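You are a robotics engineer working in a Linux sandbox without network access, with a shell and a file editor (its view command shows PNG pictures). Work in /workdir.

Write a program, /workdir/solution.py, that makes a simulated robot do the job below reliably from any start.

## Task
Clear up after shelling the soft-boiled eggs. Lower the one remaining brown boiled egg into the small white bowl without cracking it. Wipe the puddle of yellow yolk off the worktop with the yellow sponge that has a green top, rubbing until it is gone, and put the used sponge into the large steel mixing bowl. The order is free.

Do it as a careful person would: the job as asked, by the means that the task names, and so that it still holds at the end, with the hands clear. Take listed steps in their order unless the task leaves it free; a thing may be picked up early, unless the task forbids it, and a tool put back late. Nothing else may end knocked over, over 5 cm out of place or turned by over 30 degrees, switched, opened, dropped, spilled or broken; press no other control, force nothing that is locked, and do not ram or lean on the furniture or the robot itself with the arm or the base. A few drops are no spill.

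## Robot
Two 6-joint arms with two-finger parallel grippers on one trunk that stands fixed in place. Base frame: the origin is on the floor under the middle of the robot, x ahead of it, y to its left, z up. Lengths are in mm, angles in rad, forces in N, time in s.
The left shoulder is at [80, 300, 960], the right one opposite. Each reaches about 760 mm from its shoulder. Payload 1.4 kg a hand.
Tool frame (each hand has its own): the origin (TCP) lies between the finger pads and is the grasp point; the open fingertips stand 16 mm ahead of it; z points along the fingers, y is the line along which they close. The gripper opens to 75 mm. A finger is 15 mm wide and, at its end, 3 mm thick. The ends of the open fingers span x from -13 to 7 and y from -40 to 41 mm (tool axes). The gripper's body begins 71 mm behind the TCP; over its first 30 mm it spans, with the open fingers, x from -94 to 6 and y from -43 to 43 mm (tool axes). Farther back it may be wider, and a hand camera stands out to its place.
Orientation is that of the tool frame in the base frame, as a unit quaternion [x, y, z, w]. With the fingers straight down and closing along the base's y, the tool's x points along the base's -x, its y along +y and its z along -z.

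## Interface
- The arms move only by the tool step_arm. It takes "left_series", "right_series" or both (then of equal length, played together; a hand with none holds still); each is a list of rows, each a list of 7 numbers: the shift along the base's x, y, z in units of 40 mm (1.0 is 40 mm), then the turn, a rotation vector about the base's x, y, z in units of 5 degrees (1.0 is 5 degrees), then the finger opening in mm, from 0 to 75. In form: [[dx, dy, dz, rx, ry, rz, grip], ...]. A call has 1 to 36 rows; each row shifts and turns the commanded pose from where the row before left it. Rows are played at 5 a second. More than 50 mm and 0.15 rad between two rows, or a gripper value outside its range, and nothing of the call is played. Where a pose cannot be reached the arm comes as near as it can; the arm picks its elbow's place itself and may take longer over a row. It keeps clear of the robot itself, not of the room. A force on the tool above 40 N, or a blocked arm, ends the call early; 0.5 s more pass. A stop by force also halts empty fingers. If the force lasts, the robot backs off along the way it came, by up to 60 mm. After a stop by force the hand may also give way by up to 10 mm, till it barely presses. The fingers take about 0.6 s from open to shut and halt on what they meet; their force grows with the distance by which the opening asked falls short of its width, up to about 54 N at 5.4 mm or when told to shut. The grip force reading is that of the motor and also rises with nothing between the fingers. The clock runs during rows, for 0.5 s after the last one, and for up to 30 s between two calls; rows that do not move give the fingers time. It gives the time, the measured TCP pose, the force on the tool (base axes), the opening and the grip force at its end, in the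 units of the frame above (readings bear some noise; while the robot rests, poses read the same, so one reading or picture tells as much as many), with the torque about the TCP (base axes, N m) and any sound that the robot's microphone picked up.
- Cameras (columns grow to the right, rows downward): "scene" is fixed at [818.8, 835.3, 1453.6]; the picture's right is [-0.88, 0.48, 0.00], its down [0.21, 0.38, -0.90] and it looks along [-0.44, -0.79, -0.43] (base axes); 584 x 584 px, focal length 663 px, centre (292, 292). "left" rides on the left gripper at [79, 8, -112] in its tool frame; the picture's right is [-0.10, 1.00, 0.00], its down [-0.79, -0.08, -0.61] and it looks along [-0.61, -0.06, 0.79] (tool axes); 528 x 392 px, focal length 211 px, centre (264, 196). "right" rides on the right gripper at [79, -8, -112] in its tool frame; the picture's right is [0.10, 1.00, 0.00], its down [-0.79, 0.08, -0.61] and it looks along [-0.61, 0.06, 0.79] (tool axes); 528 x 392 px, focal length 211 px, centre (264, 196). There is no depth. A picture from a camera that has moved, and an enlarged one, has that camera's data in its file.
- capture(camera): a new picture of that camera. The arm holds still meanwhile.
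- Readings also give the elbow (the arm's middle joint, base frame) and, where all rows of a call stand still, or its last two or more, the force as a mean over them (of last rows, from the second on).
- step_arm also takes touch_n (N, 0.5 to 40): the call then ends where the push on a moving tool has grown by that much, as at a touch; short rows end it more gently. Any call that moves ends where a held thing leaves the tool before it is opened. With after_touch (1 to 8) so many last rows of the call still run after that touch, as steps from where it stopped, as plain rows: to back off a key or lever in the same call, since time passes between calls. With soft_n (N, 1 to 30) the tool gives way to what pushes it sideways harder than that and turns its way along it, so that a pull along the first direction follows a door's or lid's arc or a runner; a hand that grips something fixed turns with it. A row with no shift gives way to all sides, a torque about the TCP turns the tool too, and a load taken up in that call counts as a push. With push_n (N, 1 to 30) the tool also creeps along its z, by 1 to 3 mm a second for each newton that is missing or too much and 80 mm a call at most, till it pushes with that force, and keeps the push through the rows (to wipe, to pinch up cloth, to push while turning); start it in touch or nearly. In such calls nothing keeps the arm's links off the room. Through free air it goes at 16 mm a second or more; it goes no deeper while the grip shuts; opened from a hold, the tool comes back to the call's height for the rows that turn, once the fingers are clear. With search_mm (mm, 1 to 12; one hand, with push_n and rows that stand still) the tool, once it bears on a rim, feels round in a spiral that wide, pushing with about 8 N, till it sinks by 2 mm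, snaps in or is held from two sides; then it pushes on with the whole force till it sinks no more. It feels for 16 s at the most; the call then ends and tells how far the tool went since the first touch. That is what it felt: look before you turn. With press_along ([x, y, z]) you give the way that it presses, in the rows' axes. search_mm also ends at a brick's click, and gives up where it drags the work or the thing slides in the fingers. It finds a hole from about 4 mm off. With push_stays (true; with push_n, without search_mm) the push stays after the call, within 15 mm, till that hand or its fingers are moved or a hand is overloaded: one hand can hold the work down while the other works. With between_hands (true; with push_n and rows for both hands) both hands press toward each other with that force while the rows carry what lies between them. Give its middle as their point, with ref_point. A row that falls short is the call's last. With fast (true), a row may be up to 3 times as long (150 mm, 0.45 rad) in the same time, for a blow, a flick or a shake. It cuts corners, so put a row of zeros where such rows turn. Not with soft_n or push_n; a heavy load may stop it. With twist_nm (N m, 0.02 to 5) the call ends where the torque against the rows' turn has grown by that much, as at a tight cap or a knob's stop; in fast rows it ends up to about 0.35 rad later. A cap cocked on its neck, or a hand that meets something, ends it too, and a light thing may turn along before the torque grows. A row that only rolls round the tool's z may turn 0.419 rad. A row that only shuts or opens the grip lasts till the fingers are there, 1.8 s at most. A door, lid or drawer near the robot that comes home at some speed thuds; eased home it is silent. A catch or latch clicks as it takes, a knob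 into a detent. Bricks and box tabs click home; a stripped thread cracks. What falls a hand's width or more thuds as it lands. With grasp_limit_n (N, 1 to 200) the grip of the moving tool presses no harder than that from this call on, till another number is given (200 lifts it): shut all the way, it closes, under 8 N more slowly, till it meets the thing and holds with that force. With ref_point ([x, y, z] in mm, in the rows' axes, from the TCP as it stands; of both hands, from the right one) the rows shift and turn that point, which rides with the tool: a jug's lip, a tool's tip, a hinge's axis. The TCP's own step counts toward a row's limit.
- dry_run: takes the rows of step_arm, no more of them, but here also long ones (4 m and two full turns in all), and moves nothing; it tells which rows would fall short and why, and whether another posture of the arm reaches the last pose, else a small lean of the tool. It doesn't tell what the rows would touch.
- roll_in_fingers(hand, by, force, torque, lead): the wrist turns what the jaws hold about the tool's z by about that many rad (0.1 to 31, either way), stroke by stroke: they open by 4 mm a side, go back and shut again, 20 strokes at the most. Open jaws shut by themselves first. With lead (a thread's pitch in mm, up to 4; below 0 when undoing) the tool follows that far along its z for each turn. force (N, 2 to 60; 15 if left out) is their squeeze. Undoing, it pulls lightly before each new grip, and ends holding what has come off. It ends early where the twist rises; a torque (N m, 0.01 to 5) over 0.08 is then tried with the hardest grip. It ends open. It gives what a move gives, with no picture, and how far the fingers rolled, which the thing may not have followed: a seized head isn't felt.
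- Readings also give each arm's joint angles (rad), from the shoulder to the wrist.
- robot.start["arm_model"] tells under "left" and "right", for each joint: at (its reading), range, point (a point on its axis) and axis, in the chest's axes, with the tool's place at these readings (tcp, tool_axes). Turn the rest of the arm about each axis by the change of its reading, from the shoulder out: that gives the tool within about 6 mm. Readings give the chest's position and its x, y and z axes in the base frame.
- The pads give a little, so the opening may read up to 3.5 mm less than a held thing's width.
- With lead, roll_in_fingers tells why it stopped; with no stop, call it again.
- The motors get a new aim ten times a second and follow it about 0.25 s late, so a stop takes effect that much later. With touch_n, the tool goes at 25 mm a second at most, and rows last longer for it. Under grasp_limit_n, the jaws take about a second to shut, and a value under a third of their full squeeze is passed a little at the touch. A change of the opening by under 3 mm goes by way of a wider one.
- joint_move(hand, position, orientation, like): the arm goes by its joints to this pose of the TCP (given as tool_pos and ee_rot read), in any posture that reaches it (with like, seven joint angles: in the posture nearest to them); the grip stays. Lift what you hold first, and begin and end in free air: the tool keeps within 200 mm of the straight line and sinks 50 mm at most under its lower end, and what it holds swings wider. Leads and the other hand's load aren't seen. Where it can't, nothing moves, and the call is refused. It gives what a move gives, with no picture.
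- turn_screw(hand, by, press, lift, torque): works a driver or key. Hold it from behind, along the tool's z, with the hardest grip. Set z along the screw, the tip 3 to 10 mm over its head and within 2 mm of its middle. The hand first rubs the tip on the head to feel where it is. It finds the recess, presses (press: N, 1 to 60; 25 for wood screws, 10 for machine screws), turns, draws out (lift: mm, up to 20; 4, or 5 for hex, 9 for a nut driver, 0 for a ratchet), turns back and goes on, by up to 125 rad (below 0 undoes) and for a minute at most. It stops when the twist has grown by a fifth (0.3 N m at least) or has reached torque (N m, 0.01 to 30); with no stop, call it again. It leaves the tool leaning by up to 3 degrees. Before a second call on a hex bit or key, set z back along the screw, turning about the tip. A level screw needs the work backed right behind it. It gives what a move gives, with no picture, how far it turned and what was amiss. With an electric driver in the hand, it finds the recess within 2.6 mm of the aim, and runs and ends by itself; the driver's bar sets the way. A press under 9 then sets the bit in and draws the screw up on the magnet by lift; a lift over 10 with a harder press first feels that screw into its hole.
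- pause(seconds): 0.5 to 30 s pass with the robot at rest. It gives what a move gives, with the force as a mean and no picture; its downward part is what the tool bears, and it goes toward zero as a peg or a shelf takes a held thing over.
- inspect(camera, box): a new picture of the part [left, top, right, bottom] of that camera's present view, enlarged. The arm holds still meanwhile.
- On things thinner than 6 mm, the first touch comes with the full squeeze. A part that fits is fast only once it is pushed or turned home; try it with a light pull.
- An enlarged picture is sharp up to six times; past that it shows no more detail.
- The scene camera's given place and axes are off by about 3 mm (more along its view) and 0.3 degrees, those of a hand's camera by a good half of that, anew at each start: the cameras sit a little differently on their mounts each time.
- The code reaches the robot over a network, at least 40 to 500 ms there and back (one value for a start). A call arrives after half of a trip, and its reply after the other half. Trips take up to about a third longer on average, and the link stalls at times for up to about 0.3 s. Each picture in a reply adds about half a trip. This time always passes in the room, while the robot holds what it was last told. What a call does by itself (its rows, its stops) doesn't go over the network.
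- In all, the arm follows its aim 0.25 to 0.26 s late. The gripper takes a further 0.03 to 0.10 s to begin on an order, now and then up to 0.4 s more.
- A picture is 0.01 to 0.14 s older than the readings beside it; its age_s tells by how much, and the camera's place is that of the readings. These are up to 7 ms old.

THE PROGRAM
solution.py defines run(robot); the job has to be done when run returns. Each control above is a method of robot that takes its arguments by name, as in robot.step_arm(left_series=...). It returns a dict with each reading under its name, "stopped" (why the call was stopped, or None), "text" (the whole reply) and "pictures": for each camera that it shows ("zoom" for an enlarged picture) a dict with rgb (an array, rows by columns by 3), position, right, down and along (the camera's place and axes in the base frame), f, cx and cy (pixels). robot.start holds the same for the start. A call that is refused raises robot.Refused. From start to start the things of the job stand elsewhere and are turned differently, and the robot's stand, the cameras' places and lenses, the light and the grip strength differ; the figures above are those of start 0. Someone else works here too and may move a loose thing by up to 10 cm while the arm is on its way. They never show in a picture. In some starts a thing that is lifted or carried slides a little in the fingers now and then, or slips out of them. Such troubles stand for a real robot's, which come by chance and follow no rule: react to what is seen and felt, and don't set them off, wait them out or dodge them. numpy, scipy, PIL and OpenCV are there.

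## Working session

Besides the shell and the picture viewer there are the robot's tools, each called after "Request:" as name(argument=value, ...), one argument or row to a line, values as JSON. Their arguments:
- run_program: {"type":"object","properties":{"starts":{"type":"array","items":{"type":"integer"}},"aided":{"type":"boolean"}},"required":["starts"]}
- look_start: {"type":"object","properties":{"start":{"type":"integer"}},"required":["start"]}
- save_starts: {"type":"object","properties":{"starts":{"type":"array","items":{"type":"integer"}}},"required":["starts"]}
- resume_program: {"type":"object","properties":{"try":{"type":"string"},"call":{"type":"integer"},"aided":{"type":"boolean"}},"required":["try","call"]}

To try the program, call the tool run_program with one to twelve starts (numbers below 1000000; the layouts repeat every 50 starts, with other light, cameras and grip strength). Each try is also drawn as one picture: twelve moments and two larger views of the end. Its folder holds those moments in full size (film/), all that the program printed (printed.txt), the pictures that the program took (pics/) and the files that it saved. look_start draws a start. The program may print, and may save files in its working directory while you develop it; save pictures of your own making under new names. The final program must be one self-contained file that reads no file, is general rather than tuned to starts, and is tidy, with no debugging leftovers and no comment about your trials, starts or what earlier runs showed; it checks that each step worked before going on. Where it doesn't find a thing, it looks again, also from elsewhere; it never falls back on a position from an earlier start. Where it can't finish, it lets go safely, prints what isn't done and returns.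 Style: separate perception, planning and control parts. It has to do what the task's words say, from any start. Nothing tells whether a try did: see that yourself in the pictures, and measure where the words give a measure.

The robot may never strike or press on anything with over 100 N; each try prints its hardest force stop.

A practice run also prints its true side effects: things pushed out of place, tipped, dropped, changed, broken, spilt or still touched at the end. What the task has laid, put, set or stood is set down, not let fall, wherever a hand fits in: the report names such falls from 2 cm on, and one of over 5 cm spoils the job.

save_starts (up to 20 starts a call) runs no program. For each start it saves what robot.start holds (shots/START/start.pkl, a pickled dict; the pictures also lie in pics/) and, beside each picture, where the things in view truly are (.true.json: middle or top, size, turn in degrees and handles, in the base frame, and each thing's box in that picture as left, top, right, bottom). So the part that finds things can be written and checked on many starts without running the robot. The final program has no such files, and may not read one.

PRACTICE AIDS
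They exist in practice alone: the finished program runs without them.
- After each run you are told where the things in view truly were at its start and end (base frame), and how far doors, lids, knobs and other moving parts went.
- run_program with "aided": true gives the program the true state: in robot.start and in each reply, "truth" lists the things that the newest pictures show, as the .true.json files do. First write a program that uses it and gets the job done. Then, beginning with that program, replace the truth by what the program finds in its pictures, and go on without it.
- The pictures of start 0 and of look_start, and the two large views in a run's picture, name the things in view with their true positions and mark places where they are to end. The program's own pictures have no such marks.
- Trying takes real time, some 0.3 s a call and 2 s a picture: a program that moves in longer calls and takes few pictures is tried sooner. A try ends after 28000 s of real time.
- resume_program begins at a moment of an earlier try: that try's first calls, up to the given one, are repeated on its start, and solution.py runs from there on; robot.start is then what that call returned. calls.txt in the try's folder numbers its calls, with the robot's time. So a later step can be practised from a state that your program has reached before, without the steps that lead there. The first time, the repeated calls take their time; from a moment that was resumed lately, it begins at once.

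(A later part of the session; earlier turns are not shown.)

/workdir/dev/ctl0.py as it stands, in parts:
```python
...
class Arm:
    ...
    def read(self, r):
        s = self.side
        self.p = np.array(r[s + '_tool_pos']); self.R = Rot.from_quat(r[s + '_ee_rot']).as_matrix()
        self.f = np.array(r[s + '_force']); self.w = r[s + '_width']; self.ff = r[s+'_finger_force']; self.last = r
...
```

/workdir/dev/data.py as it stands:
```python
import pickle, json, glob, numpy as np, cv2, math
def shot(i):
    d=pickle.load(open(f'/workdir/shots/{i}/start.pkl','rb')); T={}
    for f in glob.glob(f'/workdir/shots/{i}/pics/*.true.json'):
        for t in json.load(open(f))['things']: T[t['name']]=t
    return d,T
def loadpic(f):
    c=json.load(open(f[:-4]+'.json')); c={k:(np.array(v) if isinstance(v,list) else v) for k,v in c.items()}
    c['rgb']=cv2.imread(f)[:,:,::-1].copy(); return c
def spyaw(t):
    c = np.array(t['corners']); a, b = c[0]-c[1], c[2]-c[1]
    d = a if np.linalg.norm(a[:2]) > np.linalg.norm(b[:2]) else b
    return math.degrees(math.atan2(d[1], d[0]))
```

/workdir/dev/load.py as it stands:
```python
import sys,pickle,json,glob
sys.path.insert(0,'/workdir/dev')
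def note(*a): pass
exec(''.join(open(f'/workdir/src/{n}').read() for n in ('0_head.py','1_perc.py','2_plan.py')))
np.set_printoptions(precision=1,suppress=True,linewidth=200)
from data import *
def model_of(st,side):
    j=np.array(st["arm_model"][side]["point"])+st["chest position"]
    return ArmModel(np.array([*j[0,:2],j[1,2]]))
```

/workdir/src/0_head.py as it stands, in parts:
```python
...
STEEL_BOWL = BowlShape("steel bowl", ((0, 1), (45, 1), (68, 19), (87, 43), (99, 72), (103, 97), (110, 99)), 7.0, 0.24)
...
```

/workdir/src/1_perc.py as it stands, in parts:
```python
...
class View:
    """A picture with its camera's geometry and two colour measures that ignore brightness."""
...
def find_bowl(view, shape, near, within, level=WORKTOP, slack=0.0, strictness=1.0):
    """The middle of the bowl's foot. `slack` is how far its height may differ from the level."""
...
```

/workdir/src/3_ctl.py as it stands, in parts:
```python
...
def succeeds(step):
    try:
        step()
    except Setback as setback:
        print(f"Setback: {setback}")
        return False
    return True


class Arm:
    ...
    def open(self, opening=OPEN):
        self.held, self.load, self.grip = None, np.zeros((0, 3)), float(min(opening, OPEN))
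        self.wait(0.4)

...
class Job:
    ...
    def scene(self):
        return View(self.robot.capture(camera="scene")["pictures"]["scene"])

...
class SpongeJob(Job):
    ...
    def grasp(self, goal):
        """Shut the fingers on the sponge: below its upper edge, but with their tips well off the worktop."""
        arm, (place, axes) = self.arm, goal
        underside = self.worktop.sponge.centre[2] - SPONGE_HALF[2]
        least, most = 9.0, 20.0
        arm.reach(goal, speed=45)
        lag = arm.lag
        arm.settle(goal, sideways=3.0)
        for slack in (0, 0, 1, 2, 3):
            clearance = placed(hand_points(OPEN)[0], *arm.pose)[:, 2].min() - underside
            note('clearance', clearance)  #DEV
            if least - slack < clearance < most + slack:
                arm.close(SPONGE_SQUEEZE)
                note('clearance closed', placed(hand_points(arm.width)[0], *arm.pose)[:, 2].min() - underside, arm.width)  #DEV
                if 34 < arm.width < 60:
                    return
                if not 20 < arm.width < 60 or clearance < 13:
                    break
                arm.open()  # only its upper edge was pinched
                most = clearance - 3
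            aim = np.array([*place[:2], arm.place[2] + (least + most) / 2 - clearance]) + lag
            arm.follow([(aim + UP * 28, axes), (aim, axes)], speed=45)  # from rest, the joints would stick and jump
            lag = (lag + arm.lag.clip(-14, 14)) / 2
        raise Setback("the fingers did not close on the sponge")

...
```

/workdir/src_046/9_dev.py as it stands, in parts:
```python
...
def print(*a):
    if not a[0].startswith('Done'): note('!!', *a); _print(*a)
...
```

```bash
cd /workdir && for d in runs/050_*; do echo -n "${d: -3} "; grep -E "^clearance|^!!|^smears|^mismatch" $d/log.txt | sed 's/seen.*//; s/Setback: //; s/smears//; s/clearance/c/; s/mismatch \[[^]]*\]/mm/' | tr '\n' ';'; echo; done; python3 egggrip.py 50 | cut -c1-120; grep -B1 -A1 MOVED runs/050_start{660,678,685}/log.txt | cut -c14-170; python3 drops.py 0 '050*' | tail -26
```

```text
622 mm [ 7.5 12.4  0. ];c 15.94;c closed 18.15 34.60; 2944 ; 0 ;
660 mm [-22.4 -11.    0. ];c 17.81;c closed 21.46 33.10;c 7.59;c 3.28;c 5.63;c 8.49;c closed 6.34 47.60; 4249 ; 1114 ; 79 ; 41 ; 23 ; 11 ; 26 ; 26 ; 27 ; 34 ; 0 ;
671 mm [2.5 2.8 0. ];c 11.87;c closed 14.92 42.30; 2783 ; 364 ; 16 ; 33 ; 0 ;
678 mm [-9.   6.9  0. ];c 14.29;c closed 15.70 40.60; 979 ; 95 ; 58 ; 62 ; 0 ;
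679 mm [-3.9 -0.8  0. ];c 13.12;c closed 14.99 42.50; 2743 ; 148 ; 0 ;
681 mm [  4.2 -23.9   0. ];c 17.12;c closed 22.01 30.00;c 9.60;c closed 10.38 47.50; 4971 ; 947 ; 28 ; 0 ;
682 mm [ 4.5 -4.3  0. ];c 16.44;c closed 17.15 38.60; 2690 ; 34 ; 5 ; 0 ;
683 mm [ -0.7 -12.2   0. ];c 14.84;c closed 18.32 40.60; 2889 ; 31 ; 0 ;
685 mm [-0.  24.3  0. ];c 13.68;c closed 17.81 37.20; 3432 ; 777 ; 0 ;
686 mm [-9.5 27.8  0. ];c 15.13;c closed 15.66 40.60; 3295 ; 361 ; 27 ; 0 ;
687 mm [0.5 2.9 0. ];c 13.26;c closed 15.07 41.80; 2666 ; 1579 ; 419 ; 25 ; 0 ;
688 mm [-5.1 12.2  0. ];c 13.56;c closed 15.31 43.80; 2528 ; 28 ; 0 ;
050_start622 t 22 obl -29 -18 61 w 45.3 45.1 45.0 f 15.7 seen [-2.4  1.7  0.6] true [-2.  2.  7.] [-3.  0.  7.] [-2.  1.
050_start660 t 26 obl -20 -60 -19 w 45.2 45.2 45.2 f 10.9 seen [-0.2 -0.2  8.1] true [-8. -3. 10.] [-8. -2. 11.] [-7.  1
050_start671 t 26 obl -7 -38 -21 w 43.2 43.0 43.0 f 15.2 seen [-3.2 -2.2  5.9] true [-2.  2. 10.] [-4.  1. 10.] [-3.  1.
050_start678 t 26 obl -5 -39 -10 w 43.4 43.1 43.1 f 13.5 seen [-1.4  1.5  6.2] true [-9. -2. 10.] [-10.  -4.  10.] [-9. 
050_start679 t 26 obl 12 -23 -3 w 43.9 43.9 43.9 f 9.9 seen [-0.6 -2.4  6.3] true [-2. -1.  8.] [-3. -3.  9.] [-4.  1.  
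050_start681 t 32 obl -9 -45 5 w 45.0 44.7 44.7 f 13.7 seen [-3.4  0.9  1.4] true [0. 1. 7.] [-1. -1.  8.] [-1. -2.  5.]
050_start682 t 26 obl 2 -38 -25 w 43.1 42.8 42.8 f 15.1 seen [-1.9  0.8  5.1] true [-1.  4. 13.] [-2.  2. 13.] [-4. -2. 
050_start683 t 38 obl -21 -64 10 w 44.1 44.1 42.4 f 10.9 seen [-0.6  2.6  6.5] true [ 0.  3. 13.] [-2. -1. 15.] [-3. -2.
050_start685 t 35 obl -66 69 22 w 54.3 54.0 54.0 f 13.7 seen [-1.3  1.3  2.1] true [-4. -4. -2.] [-4. -3. -1.] [-3. -2. 
050_start686 t 26 obl 6 -10 -1 w 43.4 43.1 43.1 f 16.1 seen [-2.3  2.4  2.8] true [-9. -2.  4.] [-9. -4.  5.] [-6.  0.  
050_start687 t 17 obl -16 -30 -47 w 42.6 42.6 42.6 f 11.0 seen [-1.8  3.   0.9] true [-7.  1.  8.] [-8.  0.  8.] [-7. -2
050_start688 t 33 obl -1 -52 -6 w 43.4 43.0 43.0 f 15.9 seen [-1.6  1.9  5.3] true [-5. -3.  6.] [-6. -4.  7.] [-9.  3. 
t660/log.txt-mismatch [537.3  41.1 900. ] [-22.4 -11.    0. ]
t660/log.txt:MOVED steel mixing bowl [597.0, -368.0, 950.0] [588.0, -302.0, 950.0]
t660/log.txt-86 r travel<sight_sponge 26 [ 582.1  -83.6 1033.6] h22 t39 lag [-1  3 -6] F9 w74.9 0.0 | [635 -62 916] y-84 932.0 tool [ 29   0 128] 

t660/log.txt-91 r travel<nudge 9 [ 632.5  -55.7 1024.1] h53 t53 lag [ 0 -1 -6] F16 w32.0 0.1 | [635 -62 916] y-84 932.0 tool [88 -5 63] 
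t660/log.txt:MOVED steel mixing bowl [588.0, -302.0, 950.0] [592.0, -307.0, 966.0]
t660/log.txt-93 r reach<nudge 7 [631.3 -52.9 969.2] h53 t51 lag [ 2 -5  3] F8 w32.0 0.0 | [635 -62 916] y-84 932.0 tool [45 -9 29] 
t660/log.txt:MOVED steel mixing bowl [592.0, -307.0, 966.0] [590.0, -300.0, 968.0]
t660/log.txt-95 r nudge<make_grippable 4 [635.3 -53.1 962.5] h54 t54 lag [  0  -9 -14] F8 w32.0 0.0 | [638 -62 917] y-82 937.0 tool [40 -8 22] 
t660/log.txt:MOVED steel mixing bowl [590.0, -300.0, 968.0] [601.0, -342.0, 950.0]
t660/log.txt-99 r nudge<make_grippable 18 [635.7 -50.8 966.7] h-6 t54 lag [ -5   0 -18] F6 w32.0 0.1 | [642 -66 916] y39 932.0 tool [ 36 -16  36] 

t678/log.txt-mismatch [444.  53. 900.] [-9.   6.9  0. ]
t678/log.txt:MOVED steel mixing bowl [518.0, -327.0, 950.0] [453.0, -314.0, 950.0]
t678/log.txt-104 r travel<sight_sponge 23 [ 445.5  -96.9 1030.4] h27 t20 lag [ 2  1 -2] F6 w75.0 0.0 | [498 -76 916] y6 932.0 tool [-13  -5 127] 

t685/log.txt-65 l shift<set_down 3 [586.2 259.2 924. ] h-5 t32 lag [ -6   0 -10] F4 w54.0 13.9 | [589 258 929] y-113  tool [-5 -1 -3] 
t685/log.txt:MOVED cereal bowl [583.0, 255.0, 934.0] [583.0, 257.0, 934.0]
t685/log.txt-66 l wait<open<set_down 2 [584.1 258.4 922.7] h-5 t31 lag [-4  1 -9] F6 w63.1 0.1 | [587 255 930] y42  tool [-7 -3 -5] 
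12 (array([928., 929.]), array([9, 3]))
050_685 z929 r7 bx583 ez-6 ex2 t30 a0 gap15 held-1,2 dn-3
050_683 z929 r15 bx621 ez8 ex-5 t32 a4 gap16 held-1,6 dn0
050_681 z929 r8 bx564 ez6 ex4 t26 a0 gap18 held-3,1 dn-4
050_688 z928 r17 bx609 ez-6 ex0 t34 a8 gap15 held-2,5 dn3
050_687 z928 r6 bx506 ez4 ex-4 t16 a0 gap24 held-2,1 dn-1
050_686 z928 r10 bx547 ez-8 ex4 t26 a0 gap18 held-2,3 dn1
050_682 z928 r11 bx542 ez8 ex-1 t26 a0 gap18 held-2,5 dn1
050_679 z928 r9 bx484 ez0 ex0 t28 a0 gap17 held-1,6 dn1
050_678 z928 r12 bx512 ez-6 ex-3 t28 a0 gap17 held-1,6 dn2
050_671 z928 r9 bx491 ez4 ex2 t26 a0 gap17 held-3,6 dn1
050_660 z928 r9 bx530 ez-6 ex-1 t28 a0 gap18 held-0,8 dn2
050_622 z928 r4 bx535 ez8 ex-1 t20 a0 gap22 held-2,1 dn-5
```

```bash
cd /workdir && cat > /tmp/sb.py <<'EOF'
exec(open('/workdir/dev/load.py').read())
import os,re
from multiprocessing import Pool
cv2.setNumThreads(1)
S=[]
def note(*a):
    if a[0]=='steel bowl': S.append(a[1])
def job(d):
    base=np.array([80,-300,960.]); out=[]
    for f in sorted(glob.glob(d+'/pics/*scene.png'))[3:]:
        foot=find_bowl(View(loadpic(f)),STEEL_BOWL,near=base+X*480,within=300)
        out.append(f'{S[-1]:.2f}'+(str(foot[:2].astype(int)) if foot is not None else '-'))
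    return d[-3:]+' '+' '.join(out)
import time; t=time.time()
with Pool(2) as p: print('\n'.join(p.map(job,sorted(glob.glob('/workdir/runs/050_*')+glob.glob('/workdir/runs/047_*')))))
print(time.time()-t)
EOF
OMP_NUM_THREADS=1 OPENBLAS_NUM_THREADS=1 python3 /tmp/sb.py; sed -n '/^clearance 17.81/,/clearance closed 6/p' runs/050_start660/log.txt | cut -c1-140; grep -B4 "^clearance 17.81" runs/050_start660/log.txt | cut -c1-140
```

```text
108 0.43[ 632 -369] 0.43[ 632 -369] 0.42[ 632 -370] 0.33[ 632 -370] 0.33[ 633 -371]
620 0.17- 0.17- 0.13- 0.10- 0.11- 0.12- 0.10-
622 0.55[ 594 -379] 0.55[ 594 -379] 0.55[ 594 -379] 0.54[ 595 -379] 0.55[ 594 -379] 0.53[ 595 -379] 0.54[ 594 -379] 0.54[ 594 -379] 0.55[ 594 -379] 0.53[ 595 -379] 0.54[ 595 -379] 0.53[ 594 -379] 0.53[ 594 -379] 0.52[ 594 -379] 0.52[ 594 -379] 0.51[ 594 -378]
623 0.45[ 532 -317] 0.45[ 532 -317] 0.22- 0.09- 0.20-
625 0.52[ 481 -245] 0.52[ 481 -245] 0.52[ 481 -245] 0.31[ 481 -243] 0.20- 0.28[ 481 -243]
626 0.28[ 580 -365] 0.28[ 580 -365] 0.14- 0.17- 0.14- 0.14- 0.14-
660 0.51[ 599 -376] 0.51[ 599 -376] 0.46[ 600 -376] 0.50[ 600 -376] 0.42[ 599 -376] 0.42[ 600 -376] 0.48[ 599 -376] 0.50[ 600 -376] 0.49[ 600 -376] 0.48[ 600 -376] 0.49[ 600 -376] 0.49[ 599 -376] 0.48[ 599 -376] 0.48[ 599 -376] 0.48[ 599 -376]
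702 0.44[ 661 -398] 0.44[ 661 -398] 0.29[ 662 -399] 0.23- 0.23-
622 0.53[ 595 -379] 0.53[ 594 -379] 0.52[ 595 -379]
660 0.52[ 599 -376] 0.51[ 599 -376] 0.41[ 597 -346] 0.48[ 604 -351]
671 0.50[ 410 -366] 0.51[ 411 -366] 0.49[ 410 -366]
678 0.51[ 518 -330] 0.50[ 518 -330] 0.49[ 518 -330] 0.52[ 454 -316]
679 0.35[ 481 -370] 0.35[ 481 -369] 0.35[ 480 -369] 0.17-
681 0.26[ 556 -454] 0.26[ 556 -454] 0.26[ 556 -454] 0.11-
682 0.33[ 473 -398] 0.33[ 473 -398] 0.32[ 474 -399] 0.14-
683 0.38[ 660 -347] 0.37[ 660 -347] 0.36[ 660 -348]
685 0.47[ 623 -433] 0.47[ 623 -433] 0.46[ 623 -433]
686 0.49[ 511 -351] 0.48[ 511 -351] 0.45[ 511 -351]
687 0.48[ 502 -399] 0.48[ 502 -399] 0.44[ 501 -399]
688 0.46[ 567 -287] 0.46[ 567 -287] 0.45[ 567 -287]
33.287275314331055
clearance 17.81
118 r shift<close 3 [639.5 -53.7 955. ] h38 t46 lag [ 0  1 -2] F3 w74.9 0.0 | [642 -66 916] y38 932.0 tool [ 32 -11  23] 
122 r wait<close<grasp 2 [641.8 -53.  958. ] h37 t47 lag [-3  0 -5] F2 w33.1 5.7 | [644 -65 918] y38 935.0 tool [ 33 -11  23] 
123 r wait<close<grasp 2 [641.7 -52.9 958.3] h37 t47 lag [-3  0 -6] F4 w33.1 5.5 | [644 -65 918] y38 935.0 tool [ 33 -11  24] 
clearance closed 21.46 33.10
124 r wait<open<grasp 2 [640.3 -54.1 957.8] h37 t46 lag [-1  1 -5] F1 w74.5 0.0 | [643 -65 916] y38 932.0 tool [ 33 -10  26] 
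126 r grasp<pick_up 9 [638.4 -54.  944.6] h37 t46 lag [0 2 0] F0 w74.5 0.1 | [643 -65 916] y38 932.0 tool [ 22 -12  18] 
clearance 7.59
129 r grasp<pick_up 10 [639.9 -54.  940.4] h37 t45 lag [0 2 5] F7 w74.5 0.1 | [643 -65 916] y38 932.0 tool [ 20 -11  14] 
clearance 3.28
132 r grasp<pick_up 10 [640.5 -54.2 942.8] h37 t45 lag [0 1 7] F6 w74.5 0.0 | [643 -65 916] y38 932.0 tool [ 22 -10  16] 
clearance 5.63
134 r grasp<pick_up 10 [639.4 -54.  945.7] h37 t45 lag [1 1 7] F8 w74.5 0.1 | [643 -65 916] y38 932.0 tool [ 24 -11  18] 
clearance 8.49
135 r shift<close 3 [639.6 -54.2 941.5] h37 t45 lag [0 1 7] F8 w74.5 0.0 | [643 -65 916] y38 932.0 tool [ 21 -11  15] 
138 r wait<close<grasp 2 [639.7 -53.6 943.8] h37 t45 lag [0 0 5] F14 w47.6 6.1 | [642 -64 917] y38 934.0 tool [ 22 -10  16] 
139 r wait<close<grasp 2 [639.8 -54.  943.4] h38 t45 lag [0 0 5] F8 w47.6 6.1 | [642 -64 917] y38 934.0 tool [22 -9 15] 
clearance closed 6.34 47.60
sponge likeness 0.92 0
  see sponge stage 1 [643.  -52.8 937.4] 37 err [ 1.  13.2 21.4] 0
116 r reach<grasp 6 [641.1 -54.6 966. ] h38 t47 lag [-2  2 -7] F9 w74.9 0.0 | [642 -66 916] y38 932.0 tool [41 -9 30] 
116 r shift<settle 2 [639.5 -53.4 954.7] h38 t46 lag [-1  1 -4] F3 w74.9 0.1 | [642 -66 916] y38 932.0 tool [ 32 -11  23] 
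clearance 17.81
```

```bash
cd /workdir && wc -l src/*.py && cat src/3_ctl.py
```

```text
  109 src/0_head.py
  396 src/1_perc.py
  500 src/2_plan.py
  852 src/3_ctl.py
   56 src/9_dev.py
 1913 total
# ======================================================================================
# Control
# ======================================================================================

EGG_SQUEEZE, EGG_HOLD, RIM_SQUEEZE, SPONGE_SQUEEZE, PINCH, FULL_SQUEEZE = 7.0, 14.0, 6.0, 9.0, 50.0, 200.0  # N
MOST_LAG, MOST_LAG_PULLING = 55.0, 135.0  # of the hand behind its aim; the latter is about 35 N
RUB_DEPTH = 18.0  # how far the aim lies under the rubbing hand; about 5 N
SPLASH = 100.0  # how far round the puddle, and round each stroke of the sponge, yolk is looked for
LOOKOUTS = ((540, 220), (600, 420), (680, 120), (430, 60), (430, 380))  # for the left hand; mirrored for the right
ATTEMPTS, RUBBING_ROUNDS = 8, 12


class Setback(Exception):
    """A step did not work out; the part of the job that it belongs to is begun again."""


class Overload(Setback):
    """The hand met more force than it may exert."""


class Impasse(Exception):
    """Trying again would not help."""


def succeeds(step):
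    try:
        step()
    except Setback as setback:
        print(f"Setback: {setback}")
        return False
    return True


class Arm:
    """Moves one arm and takes its pictures. All poses are corrected by the arm's calibration."""

    def __init__(self, robot, side):
        self.robot, self.side = robot, side
        joints = np.array(robot.start["arm_model"][side]["point"]) + robot.start["chest position"]
        self.model = ArmModel(np.array([*joints[0, :2], joints[1, 2]]))
        self.grip = OPEN
        self.squeeze = FULL_SQUEEZE
        self.most_lag = MOST_LAG
        self.held = None  # the thing in the fingers, in the tool frame
        self.load = np.zeros((0, 3))  # its surface
        self.taken_at = None  # the pose in which it was gripped
        self.level = WORKTOP  # the worktop's height by this arm's readings
        self.heard_crash = False
        self._take_readings(robot.start)
        self.aim = (self.place, self.read_axes)
        self.camera = self._view(robot.start["pictures"][side])  # in the tool frame
        self.camera.turn(self.pose[1].T, self.place)
        self.camera.origin -= self.place

    @property
    def pose(self):
        return self.place, self.model.true_axes(self.place, self.read_axes)

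    @property
    def aimed_pose(self):
        return self.aim[0], self.model.true_axes(*self.aim)

    @property
    def lag(self):
        """How far the aim lies beyond the hand."""
        return self.aim[0] - self.place

    @property
    def body(self):
        """Points on the hand and its load, in the tool frame."""
        return np.vstack([*hand_points(max(self.grip, self.width)), self.load])[::3]

    def _take_readings(self, reply):
        self.place = np.array(reply[f"{self.side}_tool_pos"], float)
        self.read_axes = Rotation.from_quat(reply[f"{self.side}_ee_rot"]).as_matrix()
        self.width = reply[f"{self.side}_width"]
        self.joints = list(reply[f"{self.side}_joint angles"])
        self.heard_crash |= "crash" in str(reply.get("heard"))

    def _call(self, control, **arguments):
        try:
            return control(**arguments)
        except self.robot.Refused as refusal:
            self.aim = (self.place, self.read_axes)
            raise Setback(f"a call was refused ({refusal})") from refusal

    def _check_progress(self, reply):
        if reply["stopped"] or np.linalg.norm(self.lag) > self.most_lag:
            self.aim = (self.place, self.read_axes)
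            reason = reply["stopped"] or "a force holds the hand back"
            raise (Overload if "force" in reason else Setback)(reason)

    def _play(self, rows):
        for first in range(0, len(rows), 36):
            series = {f"{self.side}_series": rows[first:first + 36]}
            reply = self._call(self.robot.step_arm, grasp_limit_n=self.squeeze, **series)
            self._take_readings(reply)
            trace(self, reply, len(rows))  #DEV
            self._check_progress(reply)
        if self.held is not None and self.width < 15:
            raise Setback("the fingers have lost what they held")

    def follow(self, poses, speed=150.0):
        """Aim along straight lines through these poses, at up to this speed in mm/s, and stop softly."""
        steps = []
        for pose in poses:
            if np.linalg.norm(pose[0] - self.aim[0]) < 0.3 and angle_between(pose[1], self.aimed_pose[1]) < 0.3:
                continue
            places, axes = self.model.nearest(*straight(self.aimed_pose, pose, speed / 5, min(6.0, speed / 10)))
            for aim in zip(places, self.model.read_axes(places, axes)):
                shift, turn = aim[0] - self.aim[0], np.degrees(rotation_vector(aim[1] @ self.aim[1].T))
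                strides = np.abs(self.model.inverse(*aim)[0] - self.model.inverse(*self.aim)[0]) / self.model.STRIDE
                parts = math.ceil(max(np.linalg.norm(shift) / 45, np.linalg.norm(turn) / 8, *strides, 1))
                steps += [np.concatenate([shift / 40, turn / 5]) / parts] * parts
                self.aim = aim
        if steps and speed > 35:
            steps[-1:] = [steps[-1] * share for share in (0.55, 0.3, 0.15)]
        self._play([[*map(float, step), self.grip] for step in steps])

    def reach(self, pose, speed=50.0):
        """Bring the hand itself, not just its aim, to a nearby pose."""
        self.follow([(pose[0] + self.lag.clip(-16, 16), pose[1])], speed)

    def settle(self, pose, sideways=1.5, otherwise=4.0):
        """Correct what the soft joints leave over, most finely along the line of closing."""
        for _ in range(3):
            miss = pose[0] - self.place
            across = (miss @ pose[1][:, 1]) * pose[1][:, 1]
            if np.linalg.norm(miss - across) > otherwise:
                self.shift(across + 0.7 * (miss - across).clip(-12, 12), speed=30)
            elif np.linalg.norm(across) > sideways:
                self.shift(across, speed=30)
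            else:
                return

    def shift(self, by, speed=80.0):
        self.follow([(self.aim[0] + by, self.aimed_pose[1])], speed)

    def touch_down(self, expected):
        """Sink slowly till the hand stays farther behind its aim than the joints' friction explains."""
        down = -UP - 0.25 * yawed(self.model.bearing(self.place))[:, 0]  # under a push the hand strays outward
        for _ in range(8):
            height = self.place[2]
            push = 20.0 if height > expected + 4 else 14.0
            self.shift(down * np.clip(push + self.lag[2], 2, 12), speed=15)
            if height - self.place[2] < 1.0 and self.lag[2] < 2 - push:
                return

    def held_back(self, way):
        """Whether the hand has followed a move along this way less than it does when free."""
        return self.lag @ unit(way * (1, 1, 0)) > 10

    def pull(self, way):
        """Pull harder and harder till the load follows, but not beyond the robot's limit of force."""
        start = self.pose
        self.most_lag = MOST_LAG_PULLING
        try:
            self.shift(way * 80, speed=50)
            while self.held_back(way):
                self.shift(way * 12, speed=30)
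        except Overload as overload:
            succeeds(lambda: self.follow([start], speed=50))
            raise Impasse("the load is stuck fast") from overload
        finally:
            self.most_lag = MOST_LAG

    def renew_aim(self):
        """Give the aim outright; after a stop or many steps, it is not known exactly where the robot has it."""
        self.aim = self.model.forward(np.clip(self.model.inverse(*self.aim)[0], self.model.LOW, self.model.HIGH))
        position, orientation = self.aim[0].tolist(), Rotation.from_matrix(self.aim[1]).as_quat().tolist()
        reply = self._call(self.robot.joint_move, hand=self.side, position=position, orientation=orientation,
                           like=self.joints)
        self._take_readings(reply)
        self._check_progress(reply)
        note('renewed aim', self.lag)  #DEV

    def travel(self, worktop, pose, speed=150.0):
        end = (pose[0] + UP * 3, pose[1])
        self.follow(plan_route(self.model, worktop, self.aimed_pose, end, self.body, self.held is not None), speed)

    def wait(self, seconds):
        self._play([[0.0] * 6 + [self.grip]] * math.ceil(seconds * 5))

    def open(self, opening=OPEN):
        self.held, self.load, self.grip = None, np.zeros((0, 3)), float(min(opening, OPEN))
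        self.wait(0.4)

    def close(self, squeeze):
        """Shut the fingers with a limited force, and wait till they have come to rest."""
        self.shift(-0.55 * self.lag)  # or the hand would creep toward its aim meanwhile
        self.grip, self.squeeze = 0.0, squeeze
        for _ in range(6):
            before = self.width
            try:
                self.wait(0.4)
            except Setback:
                continue
            if abs(before - self.width) < 1:
                return

    def hold(self, thing, surface, grip):
        """Note a thing on the worktop as gripped in this pose: the fingers have drawn it to their middle."""
        self.level = WORKTOP + 0.7 * np.clip(thing.centre[2] + surface[:, 2].min() - WORKTOP, -20, 20)
        place, axes = self.taken_at = grip
        self.held = Thing((thing.centre - place) @ axes * (1, 0, 1), axes.T @ thing.axes)
        self.load = surface @ self.held.axes.T + self.held.centre

    def carried(self):
        """The held thing in the base frame."""
        place, axes = self.pose
        return Thing(place + axes @ self.held.centre, axes @ self.held.axes)

    def _view(self, picture, whole=True):
        view = View(picture)
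        for points in (np.vstack(hand_points(self.width)), self.load):
            view.clear &= ~grown(view.silhouette(placed(points, self.place, self.read_axes)), 6)
        if whole and (view.origin[2] > WORKTOP + 110 or not self.model.sightings):
            self.model.calibrate(self.place, self.read_axes, *straight_edges(view))
        view.turn(self.pose[1] @ self.read_axes.T, self.place)
        return view

    def look(self, box=None):
        """A picture by the hand's camera, or the part of it in `box`, enlarged."""
        if box is None:
            picture = self._call(self.robot.capture, camera=self.side)["pictures"][self.side]
        else:
            picture = self._call(self.robot.inspect, camera=self.side, box=box)["pictures"]["zoom"]
        view = self._view(picture, whole=box is None); keep(self, view); return view  #DEV
        return self._view(picture, whole=box is None)


class Job:
    """What both parts of the job need: finding things, coming near them and setting them down in a bowl."""

    name = bowl = colour = None  # the thing, the bowl that it belongs in, and its colour mask
    fragility = 0.0

    def __init__(self, robot, arm, worktop):
        self.robot, self.arm, self.worktop = robot, arm, worktop
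        self.done = False

    def pick_up(self):
        raise NotImplementedError

    def release_opening(self):
        raise NotImplementedError

    def use(self):
        """Do what is to be done with the thing before it goes into the bowl."""

    def check_room(self, room):
        """Make sure that this much room is enough for the hand in the bowl."""
        if room < -20:
            raise Setback(f"the {self.bowl.name} is out of reach")

    def scene(self):
        return View(self.robot.capture(camera="scene")["pictures"]["scene"])

    def search_bowl(self, view):
        """The bowl, anywhere in front of this arm."""
        return find_bowl(view, self.bowl, near=self.arm.model.base + X * 480, within=300)

    def note_bowl(self, view):
        foot, known = self.search_bowl(view), self.worktop.bowls.get(self.bowl)
        if foot is not None and (known is None or flat_distance(foot, known) > 30):
            self.worktop.bowls[self.bowl] = foot
            compare(self.bowl.name, 'scene', foot)  #DEV

    def look_round(self, first=None):
        """Pictures of the worktop by the hand's camera, from one place after another."""
        model = self.arm.model
        side = math.copysign(1, model.base[1])
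        spots = [np.array([x, side * y, WORKTOP]) for x, y in LOOKOUTS]
        for spot in spots if first is None else [first] + spots:
            self.arm.travel(self.worktop, plan_look(model, spot, height=190, before=110))
            yield self.arm.look()

    def locate(self, name, finder):
        """Find a thing with the scene camera, or else with the hand's."""
        view = self.scene()
        self.note_bowl(view)
        found = finder(view)
        views = self.look_round()
        while found is None:
            view = next(views, None)
            if view is None:
                raise Setback(f"the {name} is nowhere to be seen")
            found = finder(view)
        compare(name, 'locate', found)  #DEV
        return found

    def park(self):
        base = self.arm.model.base
        heading = math.copysign(15, base[1])
        place = np.array([*base[:2], WORKTOP + 160]) + yawed(heading)[:, 0] * 225
        self.arm.travel(self.worktop, (place, tool_axes(heading, 15)), speed=190)

    def get_ready(self):
        """Draw back from the worktop's edge, beside which the hand may hang, and rise over it."""
        self.arm.shift(-X * np.clip(self.arm.place[0] - 275, 0, 70), speed=150)
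        self.park()

    def hover(self, finder, plan, gaps, sideways):
        """Come nearer in stages, looking anew at each, till the open fingers are in line just over the thing."""
        arm, name, stage = self.arm, self.name, 0
        goal = plan()
        for _ in range(len(gaps) + 9):
            pose = backed_off(goal, gaps[stage])
            if stage == 0:
                arm.travel(self.worktop, arm.model.nearest(*pose))
                self.note_bowl(self.scene())
            else:
                arm.reach(pose, speed=70)
            seen = finder(arm.look(), arm.level)
            if seen is None:
                raise Setback(f"the {name} is no longer in view")
            compare(name, f'stage {stage}', seen)  #DEV
            moved = flat_distance(seen.centre, getattr(self.worktop, name).centre)
            setattr(self.worktop, name, seen)
            before, goal = goal, plan()
            turned = angle_between(before[1], goal[1])
            if moved > (40 if stage == 0 else 14) or turned > (30 if stage == 0 else 14):
                stage = 0
            elif stage < len(gaps) - 1:
                stage += 1
            elif abs((goal[0] - arm.place) @ goal[1][:, 1]) < sideways:
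                return goal
            else:
                sideways += 0.5
        raise Setback(f"the {name} does not keep still")

    def sight_bowl(self):
        """Find the bowl from close by. Gives the picture, and how far the bowl was from its last known place."""
< truncated lines 341-533 >
...e:
            raise Setback("the fingers get no sure hold of the egg")
        arm.hold(worktop.egg, EGG_SURFACE[::5], arm.pose)
        arm.squeeze = EGG_HOLD
        worktop.egg = None
        arm.follow([backed_off(arm.aimed_pose, 45)], speed=50)

    def egg_off_grip(self):
        """How far the egg lies from its place between the fingers, in the tool's axes."""
        arm = self.arm
        egg = find_egg(arm.look(), arm.level, self.worktop.egg)
        compare('egg', 'between', egg)  #DEV
        if egg is None or flat_distance(egg.centre, arm.place) > 25:
            raise Setback("the egg is not between the fingers")
        self.worktop.egg = egg
        return (egg.centre - arm.place) @ arm.pose[1] - EGG_IN_TOOL

    def straddle(self):
        for allowance in (2.5, 3.0, 3.5, 4.0, 4.5):
            miss = self.egg_off_grip()
            note('egg in tool', miss + EGG_IN_TOOL)  #DEV
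            if np.all(np.abs(miss) < (allowance, 5, allowance)):
                return
            self.arm.shift(0.8 * self.arm.pose[1] @ miss, speed=20)
        raise Setback("the fingers do not come to rest round the egg")


class SpongeJob(Job):
    """Wipes up the yolk and puts the sponge into the steel bowl. The helper's hand watches the wiping."""

    name, bowl, colour, fragility = "sponge", STEEL_BOWL, staticmethod(sponge_colour), SPONGE_FRAGILITY

    def __init__(self, robot, arm, worktop, helper):
        super().__init__(robot, arm, worktop)
        self.helper = helper
        self.mismatch = np.zeros(3)  # between the places at which the two hands see the same spot
        self.strokes = []  # where the sponge has been landed
        self.grips = 0  # each further one is deeper and firmer
        self.jammed = False  # in rubbing, as when the sponge has ridden up and the fingertips dig in
        self.rounds_left = RUBBING_ROUNDS
        self.wiped = False

    def use(self):
        if self.jammed:
            self.grips = 0
            self.put_back()
            self.pick_up()
        if self.rounds_left and not self.wiped:
            try:
                self.wipe()
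            finally:
                succeeds(self.helper.park)

    def release_opening(self):
        return OPEN - 1

    def find_yolk(self):
        worktop = self.worktop
        guess = find_puddle(self.scene(), sponge=worktop.sponge)
        for view in self.look_round(worktop.sponge.centre if guess is None else guess):
            worktop.yolk = find_puddle(view, sponge=find_sponge(view))
            note('yolk', guess, worktop.yolk)  #DEV
            if worktop.yolk is not None:
                return
        raise Setback("the yolk is nowhere to be seen")

    def watch_yolk(self):
        """Point the helper's camera at the yolk."""
        watcher = self.helper.arm
        watcher.travel(self.worktop, plan_look(watcher.model, self.worktop.yolk, height=215, before=230))

    def match_hands(self):
        """Let the helper see the puddle too, before the sponge can have changed its shape."""
        yolk = self.worktop.yolk
        self.park()
        try:
            self.watch_yolk()
            view = self.helper.arm.look()
        finally:
            succeeds(self.helper.park)
        puddle = find_puddle(view, sponge=find_sponge(view) or self.worktop.sponge)
        if puddle is not None and flat_distance(puddle, yolk) < 70:
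            self.mismatch = puddle - yolk
        note('mismatch', puddle, self.mismatch)  #DEV

    def plan_grasp(self):
        return plan_sponge_grasp(self.arm.model, self.worktop, self.worktop.sponge, deeper=min(2 * self.grips, 4))

    def sight_sponge(self):
        arm, worktop = self.arm, self.worktop
        for _ in range(4):
            arm.travel(worktop, plan_look(arm.model, worktop.sponge.centre, height=125, before=55))
            seen = find_sponge(arm.look(), arm.level)
            if seen is None:
                break
            compare('sponge', 'sight', seen)  #DEV
            moved, worktop.sponge = flat_distance(seen.centre, worktop.sponge.centre), seen
            if moved < 40:
                return
        raise Setback("the sponge is no longer in view")

    def nudge(self):
        """Press the fingertips on the sponge, and slide and turn it. Gives whether it went along."""
        arm, sponge = self.arm, self.worktop.sponge
        opening, axes, shift, turn = plan_nudge(arm.model, self.worktop)
        arm.open(opening)
        touch = pressing_pose(sponge.centre, axes)
        arm.travel(self.worktop, arm.model.nearest(touch[0] + UP * 55, axes))
        arm.reach((touch[0] + UP * 18, axes))
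        lag = np.minimum(arm.lag, 3) - UP * 15
        arm.follow([(touch[0] + lag, axes)], speed=35)
        shift = shift + unit(shift) * 10
        poses = [pressing_pose(sponge.centre + lag + share * shift, yawed(share * turn) @ axes)
                 for share in np.linspace(0.25, 1, 4)]
        arm.follow(poses, speed=40)
        arm.shift(-arm.lag * (0.7, 0.7, 0))
        arm.shift(UP * 65)
        arm.open()
        meant = self.worktop.sponge = Thing(sponge.centre + shift, yawed(turn) @ sponge.axes)
        self.sight_sponge()
        return self.worktop.sponge.apart(meant) < self.worktop.sponge.apart(sponge)

    def pinch(self):
        """Push the open fingers round a corner of the sponge, low down so that they do not ride on it."""
        arm, known = self.arm, self.worktop.sponge
        place, axes = self.hover(lambda view, _: find_caught_sponge(view, known),
                                 lambda: plan_pinch(arm.model, self.worktop)[0], gaps=(75, 45), sideways=2.0)
        ahead = unit(axes[:, 2] * (1, 1, 0))
        before = (place - ahead * 16 - UP * 8, axes)
        arm.reach(before, speed=45)
        arm.settle(before, sideways=3.0)
        arm.shift(ahead * 22, speed=25)
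        return arm.pose

    def pull_free(self, grip):
        """Squeeze the sponge hard, pull it out from under what has caught it, and lay it down nearer."""
        arm, worktop, sponge = self.arm, self.worktop, self.worktop.sponge
        place, axes = plan_lay_down(arm.model, worktop, grip)
        arm.close(PINCH)
        arm.squeeze = FULL_SQUEEZE
        arm.pull(plan_pull(worktop, grip))
        worktop.sponge = None
        over = arm.model.nearest(place + UP * 60, axes)
        arm.travel(worktop, over, speed=100)
        arm.reach((place + UP * 8, axes))
        arm.open()
        arm.follow([over], speed=60)
        turn = axes @ grip[1].T
        worktop.sponge = Thing(place + turn @ (sponge.centre - grip[0]), turn @ sponge.axes)
        self.sight_sponge()

    def topple(self):
        arm = self.arm
        start, end, cost = plan_topple(arm.model, self.worktop)
        if cost > 60:
            raise Impasse("the sponge stands on its side where the hand cannot push it over")
        arm.open(0)
        arm.travel(self.worktop, arm.model.nearest(start[0] + UP * 55, start[1]))
        arm.reach(start)
        arm.settle(start, sideways=6.0, otherwise=6.0)
        arm.reach(end, speed=60)
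        arm.shift(UP * 70)
        arm.open()
        self.sight_sponge()

    def make_grippable(self):
        """Lay the sponge flat and shift it, as far as needed. Gives how awkward the grip may still be."""
        self.sight_sponge()
        for bearable in (4, 6, 8, 10, 12, 14):
            note('sponge grasp cost', self.plan_grasp()[1])  #DEV
            if abs(self.worktop.sponge.axes[2, 2]) < 0.5:
                self.topple()
            elif self.plan_grasp()[1] <= bearable:
                return bearable
            elif not self.nudge() and plan_pinch(self.arm.model, self.worktop)[1] < 20:
                self.pull_free(self.pinch())
        raise Setback("the sponge lies where the fingers cannot get round it")

    def confirm_grasp(self, bearable):
        """The grip, unless a closer look has shown it to be more awkward than is bearable."""
        if abs(self.worktop.sponge.axes[2, 2]) < 0.5:
            raise Setback("the sponge now stands on its side")
        goal, cost = self.plan_grasp()
        if cost > bearable:
            self.nudge()
            raise Setback("the sponge lay awkwardly")
        return goal

    def grasp(self, goal):
        """Shut the fingers on the sponge: below its upper edge, but with their tips well off the worktop."""
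        arm, (place, axes) = self.arm, goal
        underside = self.worktop.sponge.centre[2] - SPONGE_HALF[2]
        least, most = 9.0, 20.0
        arm.reach(goal, speed=45)
        lag = arm.lag
        arm.settle(goal, sideways=3.0)
        for slack in (0, 0, 1, 2, 3):
            clearance = placed(hand_points(OPEN)[0], *arm.pose)[:, 2].min() - underside
            note('clearance', clearance)  #DEV
            if least - slack < clearance < most + slack:
                arm.close(SPONGE_SQUEEZE)
                note('clearance closed', placed(hand_points(arm.width)[0], *arm.pose)[:, 2].min() - underside, arm.width)  #DEV
                if 34 < arm.width < 60:
                    return
                if not 20 < arm.width < 60 or clearance < 13:
                    break
                arm.open()  # only its upper edge was pinched
                most = clearance - 3
            aim = np.array([*place[:2], arm.place[2] + (least + most) / 2 - clearance]) + lag
            arm.follow([(aim + UP * 28, axes), (aim, axes)], speed=45)  # from rest, the joints would stick and jump
            lag = (lag + arm.lag.clip(-14, 14)) / 2
        raise Setback("the fingers did not close on the sponge")

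    def pick_up(self):
        arm, worktop = self.arm, self.worktop
        self.jammed = False
        worktop.sponge = self.locate("sponge", find_sponge)
        if worktop.yolk is None:
            self.find_yolk()
            self.match_hands()
        bearable = self.make_grippable() + 6
        self.grasp(self.hover(find_sponge, lambda: self.confirm_grasp(bearable), gaps=(85, 45), sideways=1.5))
        grip, way = arm.pose, plan_pull(worktop, arm.pose)
        arm.squeeze += min(2 * self.grips, 6)
        arm.shift(way * 55, speed=50)
        if arm.held_back(way):
            self.pull_free(grip)
            raise Setback("the sponge was caught, and has to be gripped anew")
        arm.hold(Thing(worktop.sponge.centre, yawed(worktop.sponge.yaw)), SPONGE_SURFACE, grip)
        self.grips += 1
        worktop.sponge = None

    def flat_pose(self, spot, height):
        """The pose that holds the sponge flat, this high over a spot of the worktop."""
        arm = self.arm
        forward = math.copysign(1, arm.held.axes[2, 0])
        axes = yawed(arm.model.bearing(self.worktop.yolk) + 90 * (1 - forward)) @ arm.held.axes.T
        return np.array([*spot[:2], arm.level + SPONGE_HALF[2] + height]) - axes @ arm.held.centre, axes

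    @property
    def soiled(self):
        """The places round which yolk may lie."""
        return np.array([self.worktop.yolk, *self.strokes]) * (1, 1, 0) + UP * WORKTOP

    def look_at_yolk(self):
        """An enlarged picture, by the helper's camera, of where yolk may lie."""
        watcher = self.helper.arm
        return watcher.look(watcher.look().box_round(np.vstack(self.soiled[:, None] + circle(24) * (SPLASH + 25))))

    def yolk_left(self):
        """The spots that still bear yolk."""
        view, margin = self.look_at_yolk(), 8 + np.linalg.norm(self.mismatch) / 2
        covered = covered_by(view, self.arm.carried(), margin)
        if self.worktop.egg is not None:
            covered |= covered_by(view, self.worktop.egg, margin + 15, EGG_SURFACE)
        for shape, foot in self.worktop.bowls.items():
            covered |= covered_by_bowl(view, shape, foot)
        spots, seen = find_smears(view, self.soiled + self.mismatch, SPLASH, covered)
        note('smears', len(spots), 'seen', seen)  #DEV
        if seen < 0.75:
            raise Setback("the place of the yolk is hidden")
        return spots - self.mismatch

    def stand_by(self):
        """Hold the sponge out of the helper's view of the yolk: beside it or, for lack of room, higher up."""
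        arm, worktop = self.arm, self.worktop
        beside = np.array([worktop.yolk[0], self.soiled[:, 1].min() - SPLASH - 40, WORKTOP])
        poses = [self.flat_pose(beside + Y * nearer, 45 + 0.7 * nearer) for nearer in range(0, 161, 32)]
        places, axes = map(np.array, zip(*poses))
        cost = arm.model.strain(places, axes) + crowding(worktop.gap(placed(arm.body, places, axes)), 45)
        arm.travel(worktop, poses[(cost + 0.2 * np.arange(len(poses))).argmin()], speed=120)
        arm.renew_aim()

    def rub(self, spots):
        """Rub to and fro on the yolk, at one place after another."""
        arm = self.arm
        along = yawed(arm.model.bearing(self.worktop.yolk))[:, 0]
        strokes = plan_strokes(self.worktop, spots, along, count=6 if len(spots) > 60 else 4)
        self.strokes += strokes
        if flat_distance(strokes, self.helper.arm.place).min() < 165:
            self.helper.park()
        arm.travel(self.worktop, self.flat_pose(strokes[0], 40), speed=120)
        place, axes = self.flat_pose(strokes[0], -3)
        arm.reach((place, axes), speed=40)
        arm.touch_down(place[2])
        height = arm.place[2]
        for index, stroke in enumerate(strokes):
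            place = np.array([*self.flat_pose(stroke, 0)[0][:2], height - RUB_DEPTH])
            if index:
                arm.follow([(place + UP * (RUB_DEPTH + 28), axes), (place, axes)], speed=70)
            try:
                arm.follow([(aim, axes) for aim in plan_rubbing(place, along, UP * (RUB_DEPTH + 32))])
            except Overload:
                self.jammed = True
                raise

    def wipe(self):
        while True:
            self.stand_by()
            self.watch_yolk()
            spots = self.yolk_left()
            self.wiped = len(spots) < 2
            if self.wiped or not self.rounds_left:
                return
            self.rounds_left -= 1
            self.rub(spots)


def run(robot):
    robot = Recorder(robot)  #DEV
    worktop = Worktop()
    egg_job = EggJob(robot, Arm(robot, "left"), worktop)
    sponge_job = SpongeJob(robot, Arm(robot, "right"), worktop, helper=egg_job)
    jobs = (egg_job, sponge_job)
    view = View(robot.start["pictures"]["scene"])
    worktop.egg, worktop.sponge = find_egg(view), find_sponge(view)
    for job in jobs:
        job.note_bowl(view)
        succeeds(job.get_ready)
    for job in jobs:
        job.carry_out()
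    for done, step in ((egg_job.done and not egg_job.arm.heard_crash, "lowering the egg whole into the white bowl"),
                       (sponge_job.wiped, "wiping up the yolk"),
                       (sponge_job.done, "putting the sponge into the steel bowl")):
        print(f"{'Done' if done else 'NOT done'}: {step}")
    note('RESULT', egg_job.done, sponge_job.wiped, sponge_job.done)  #DEV
    finale(robot, worktop)  #DEV
```

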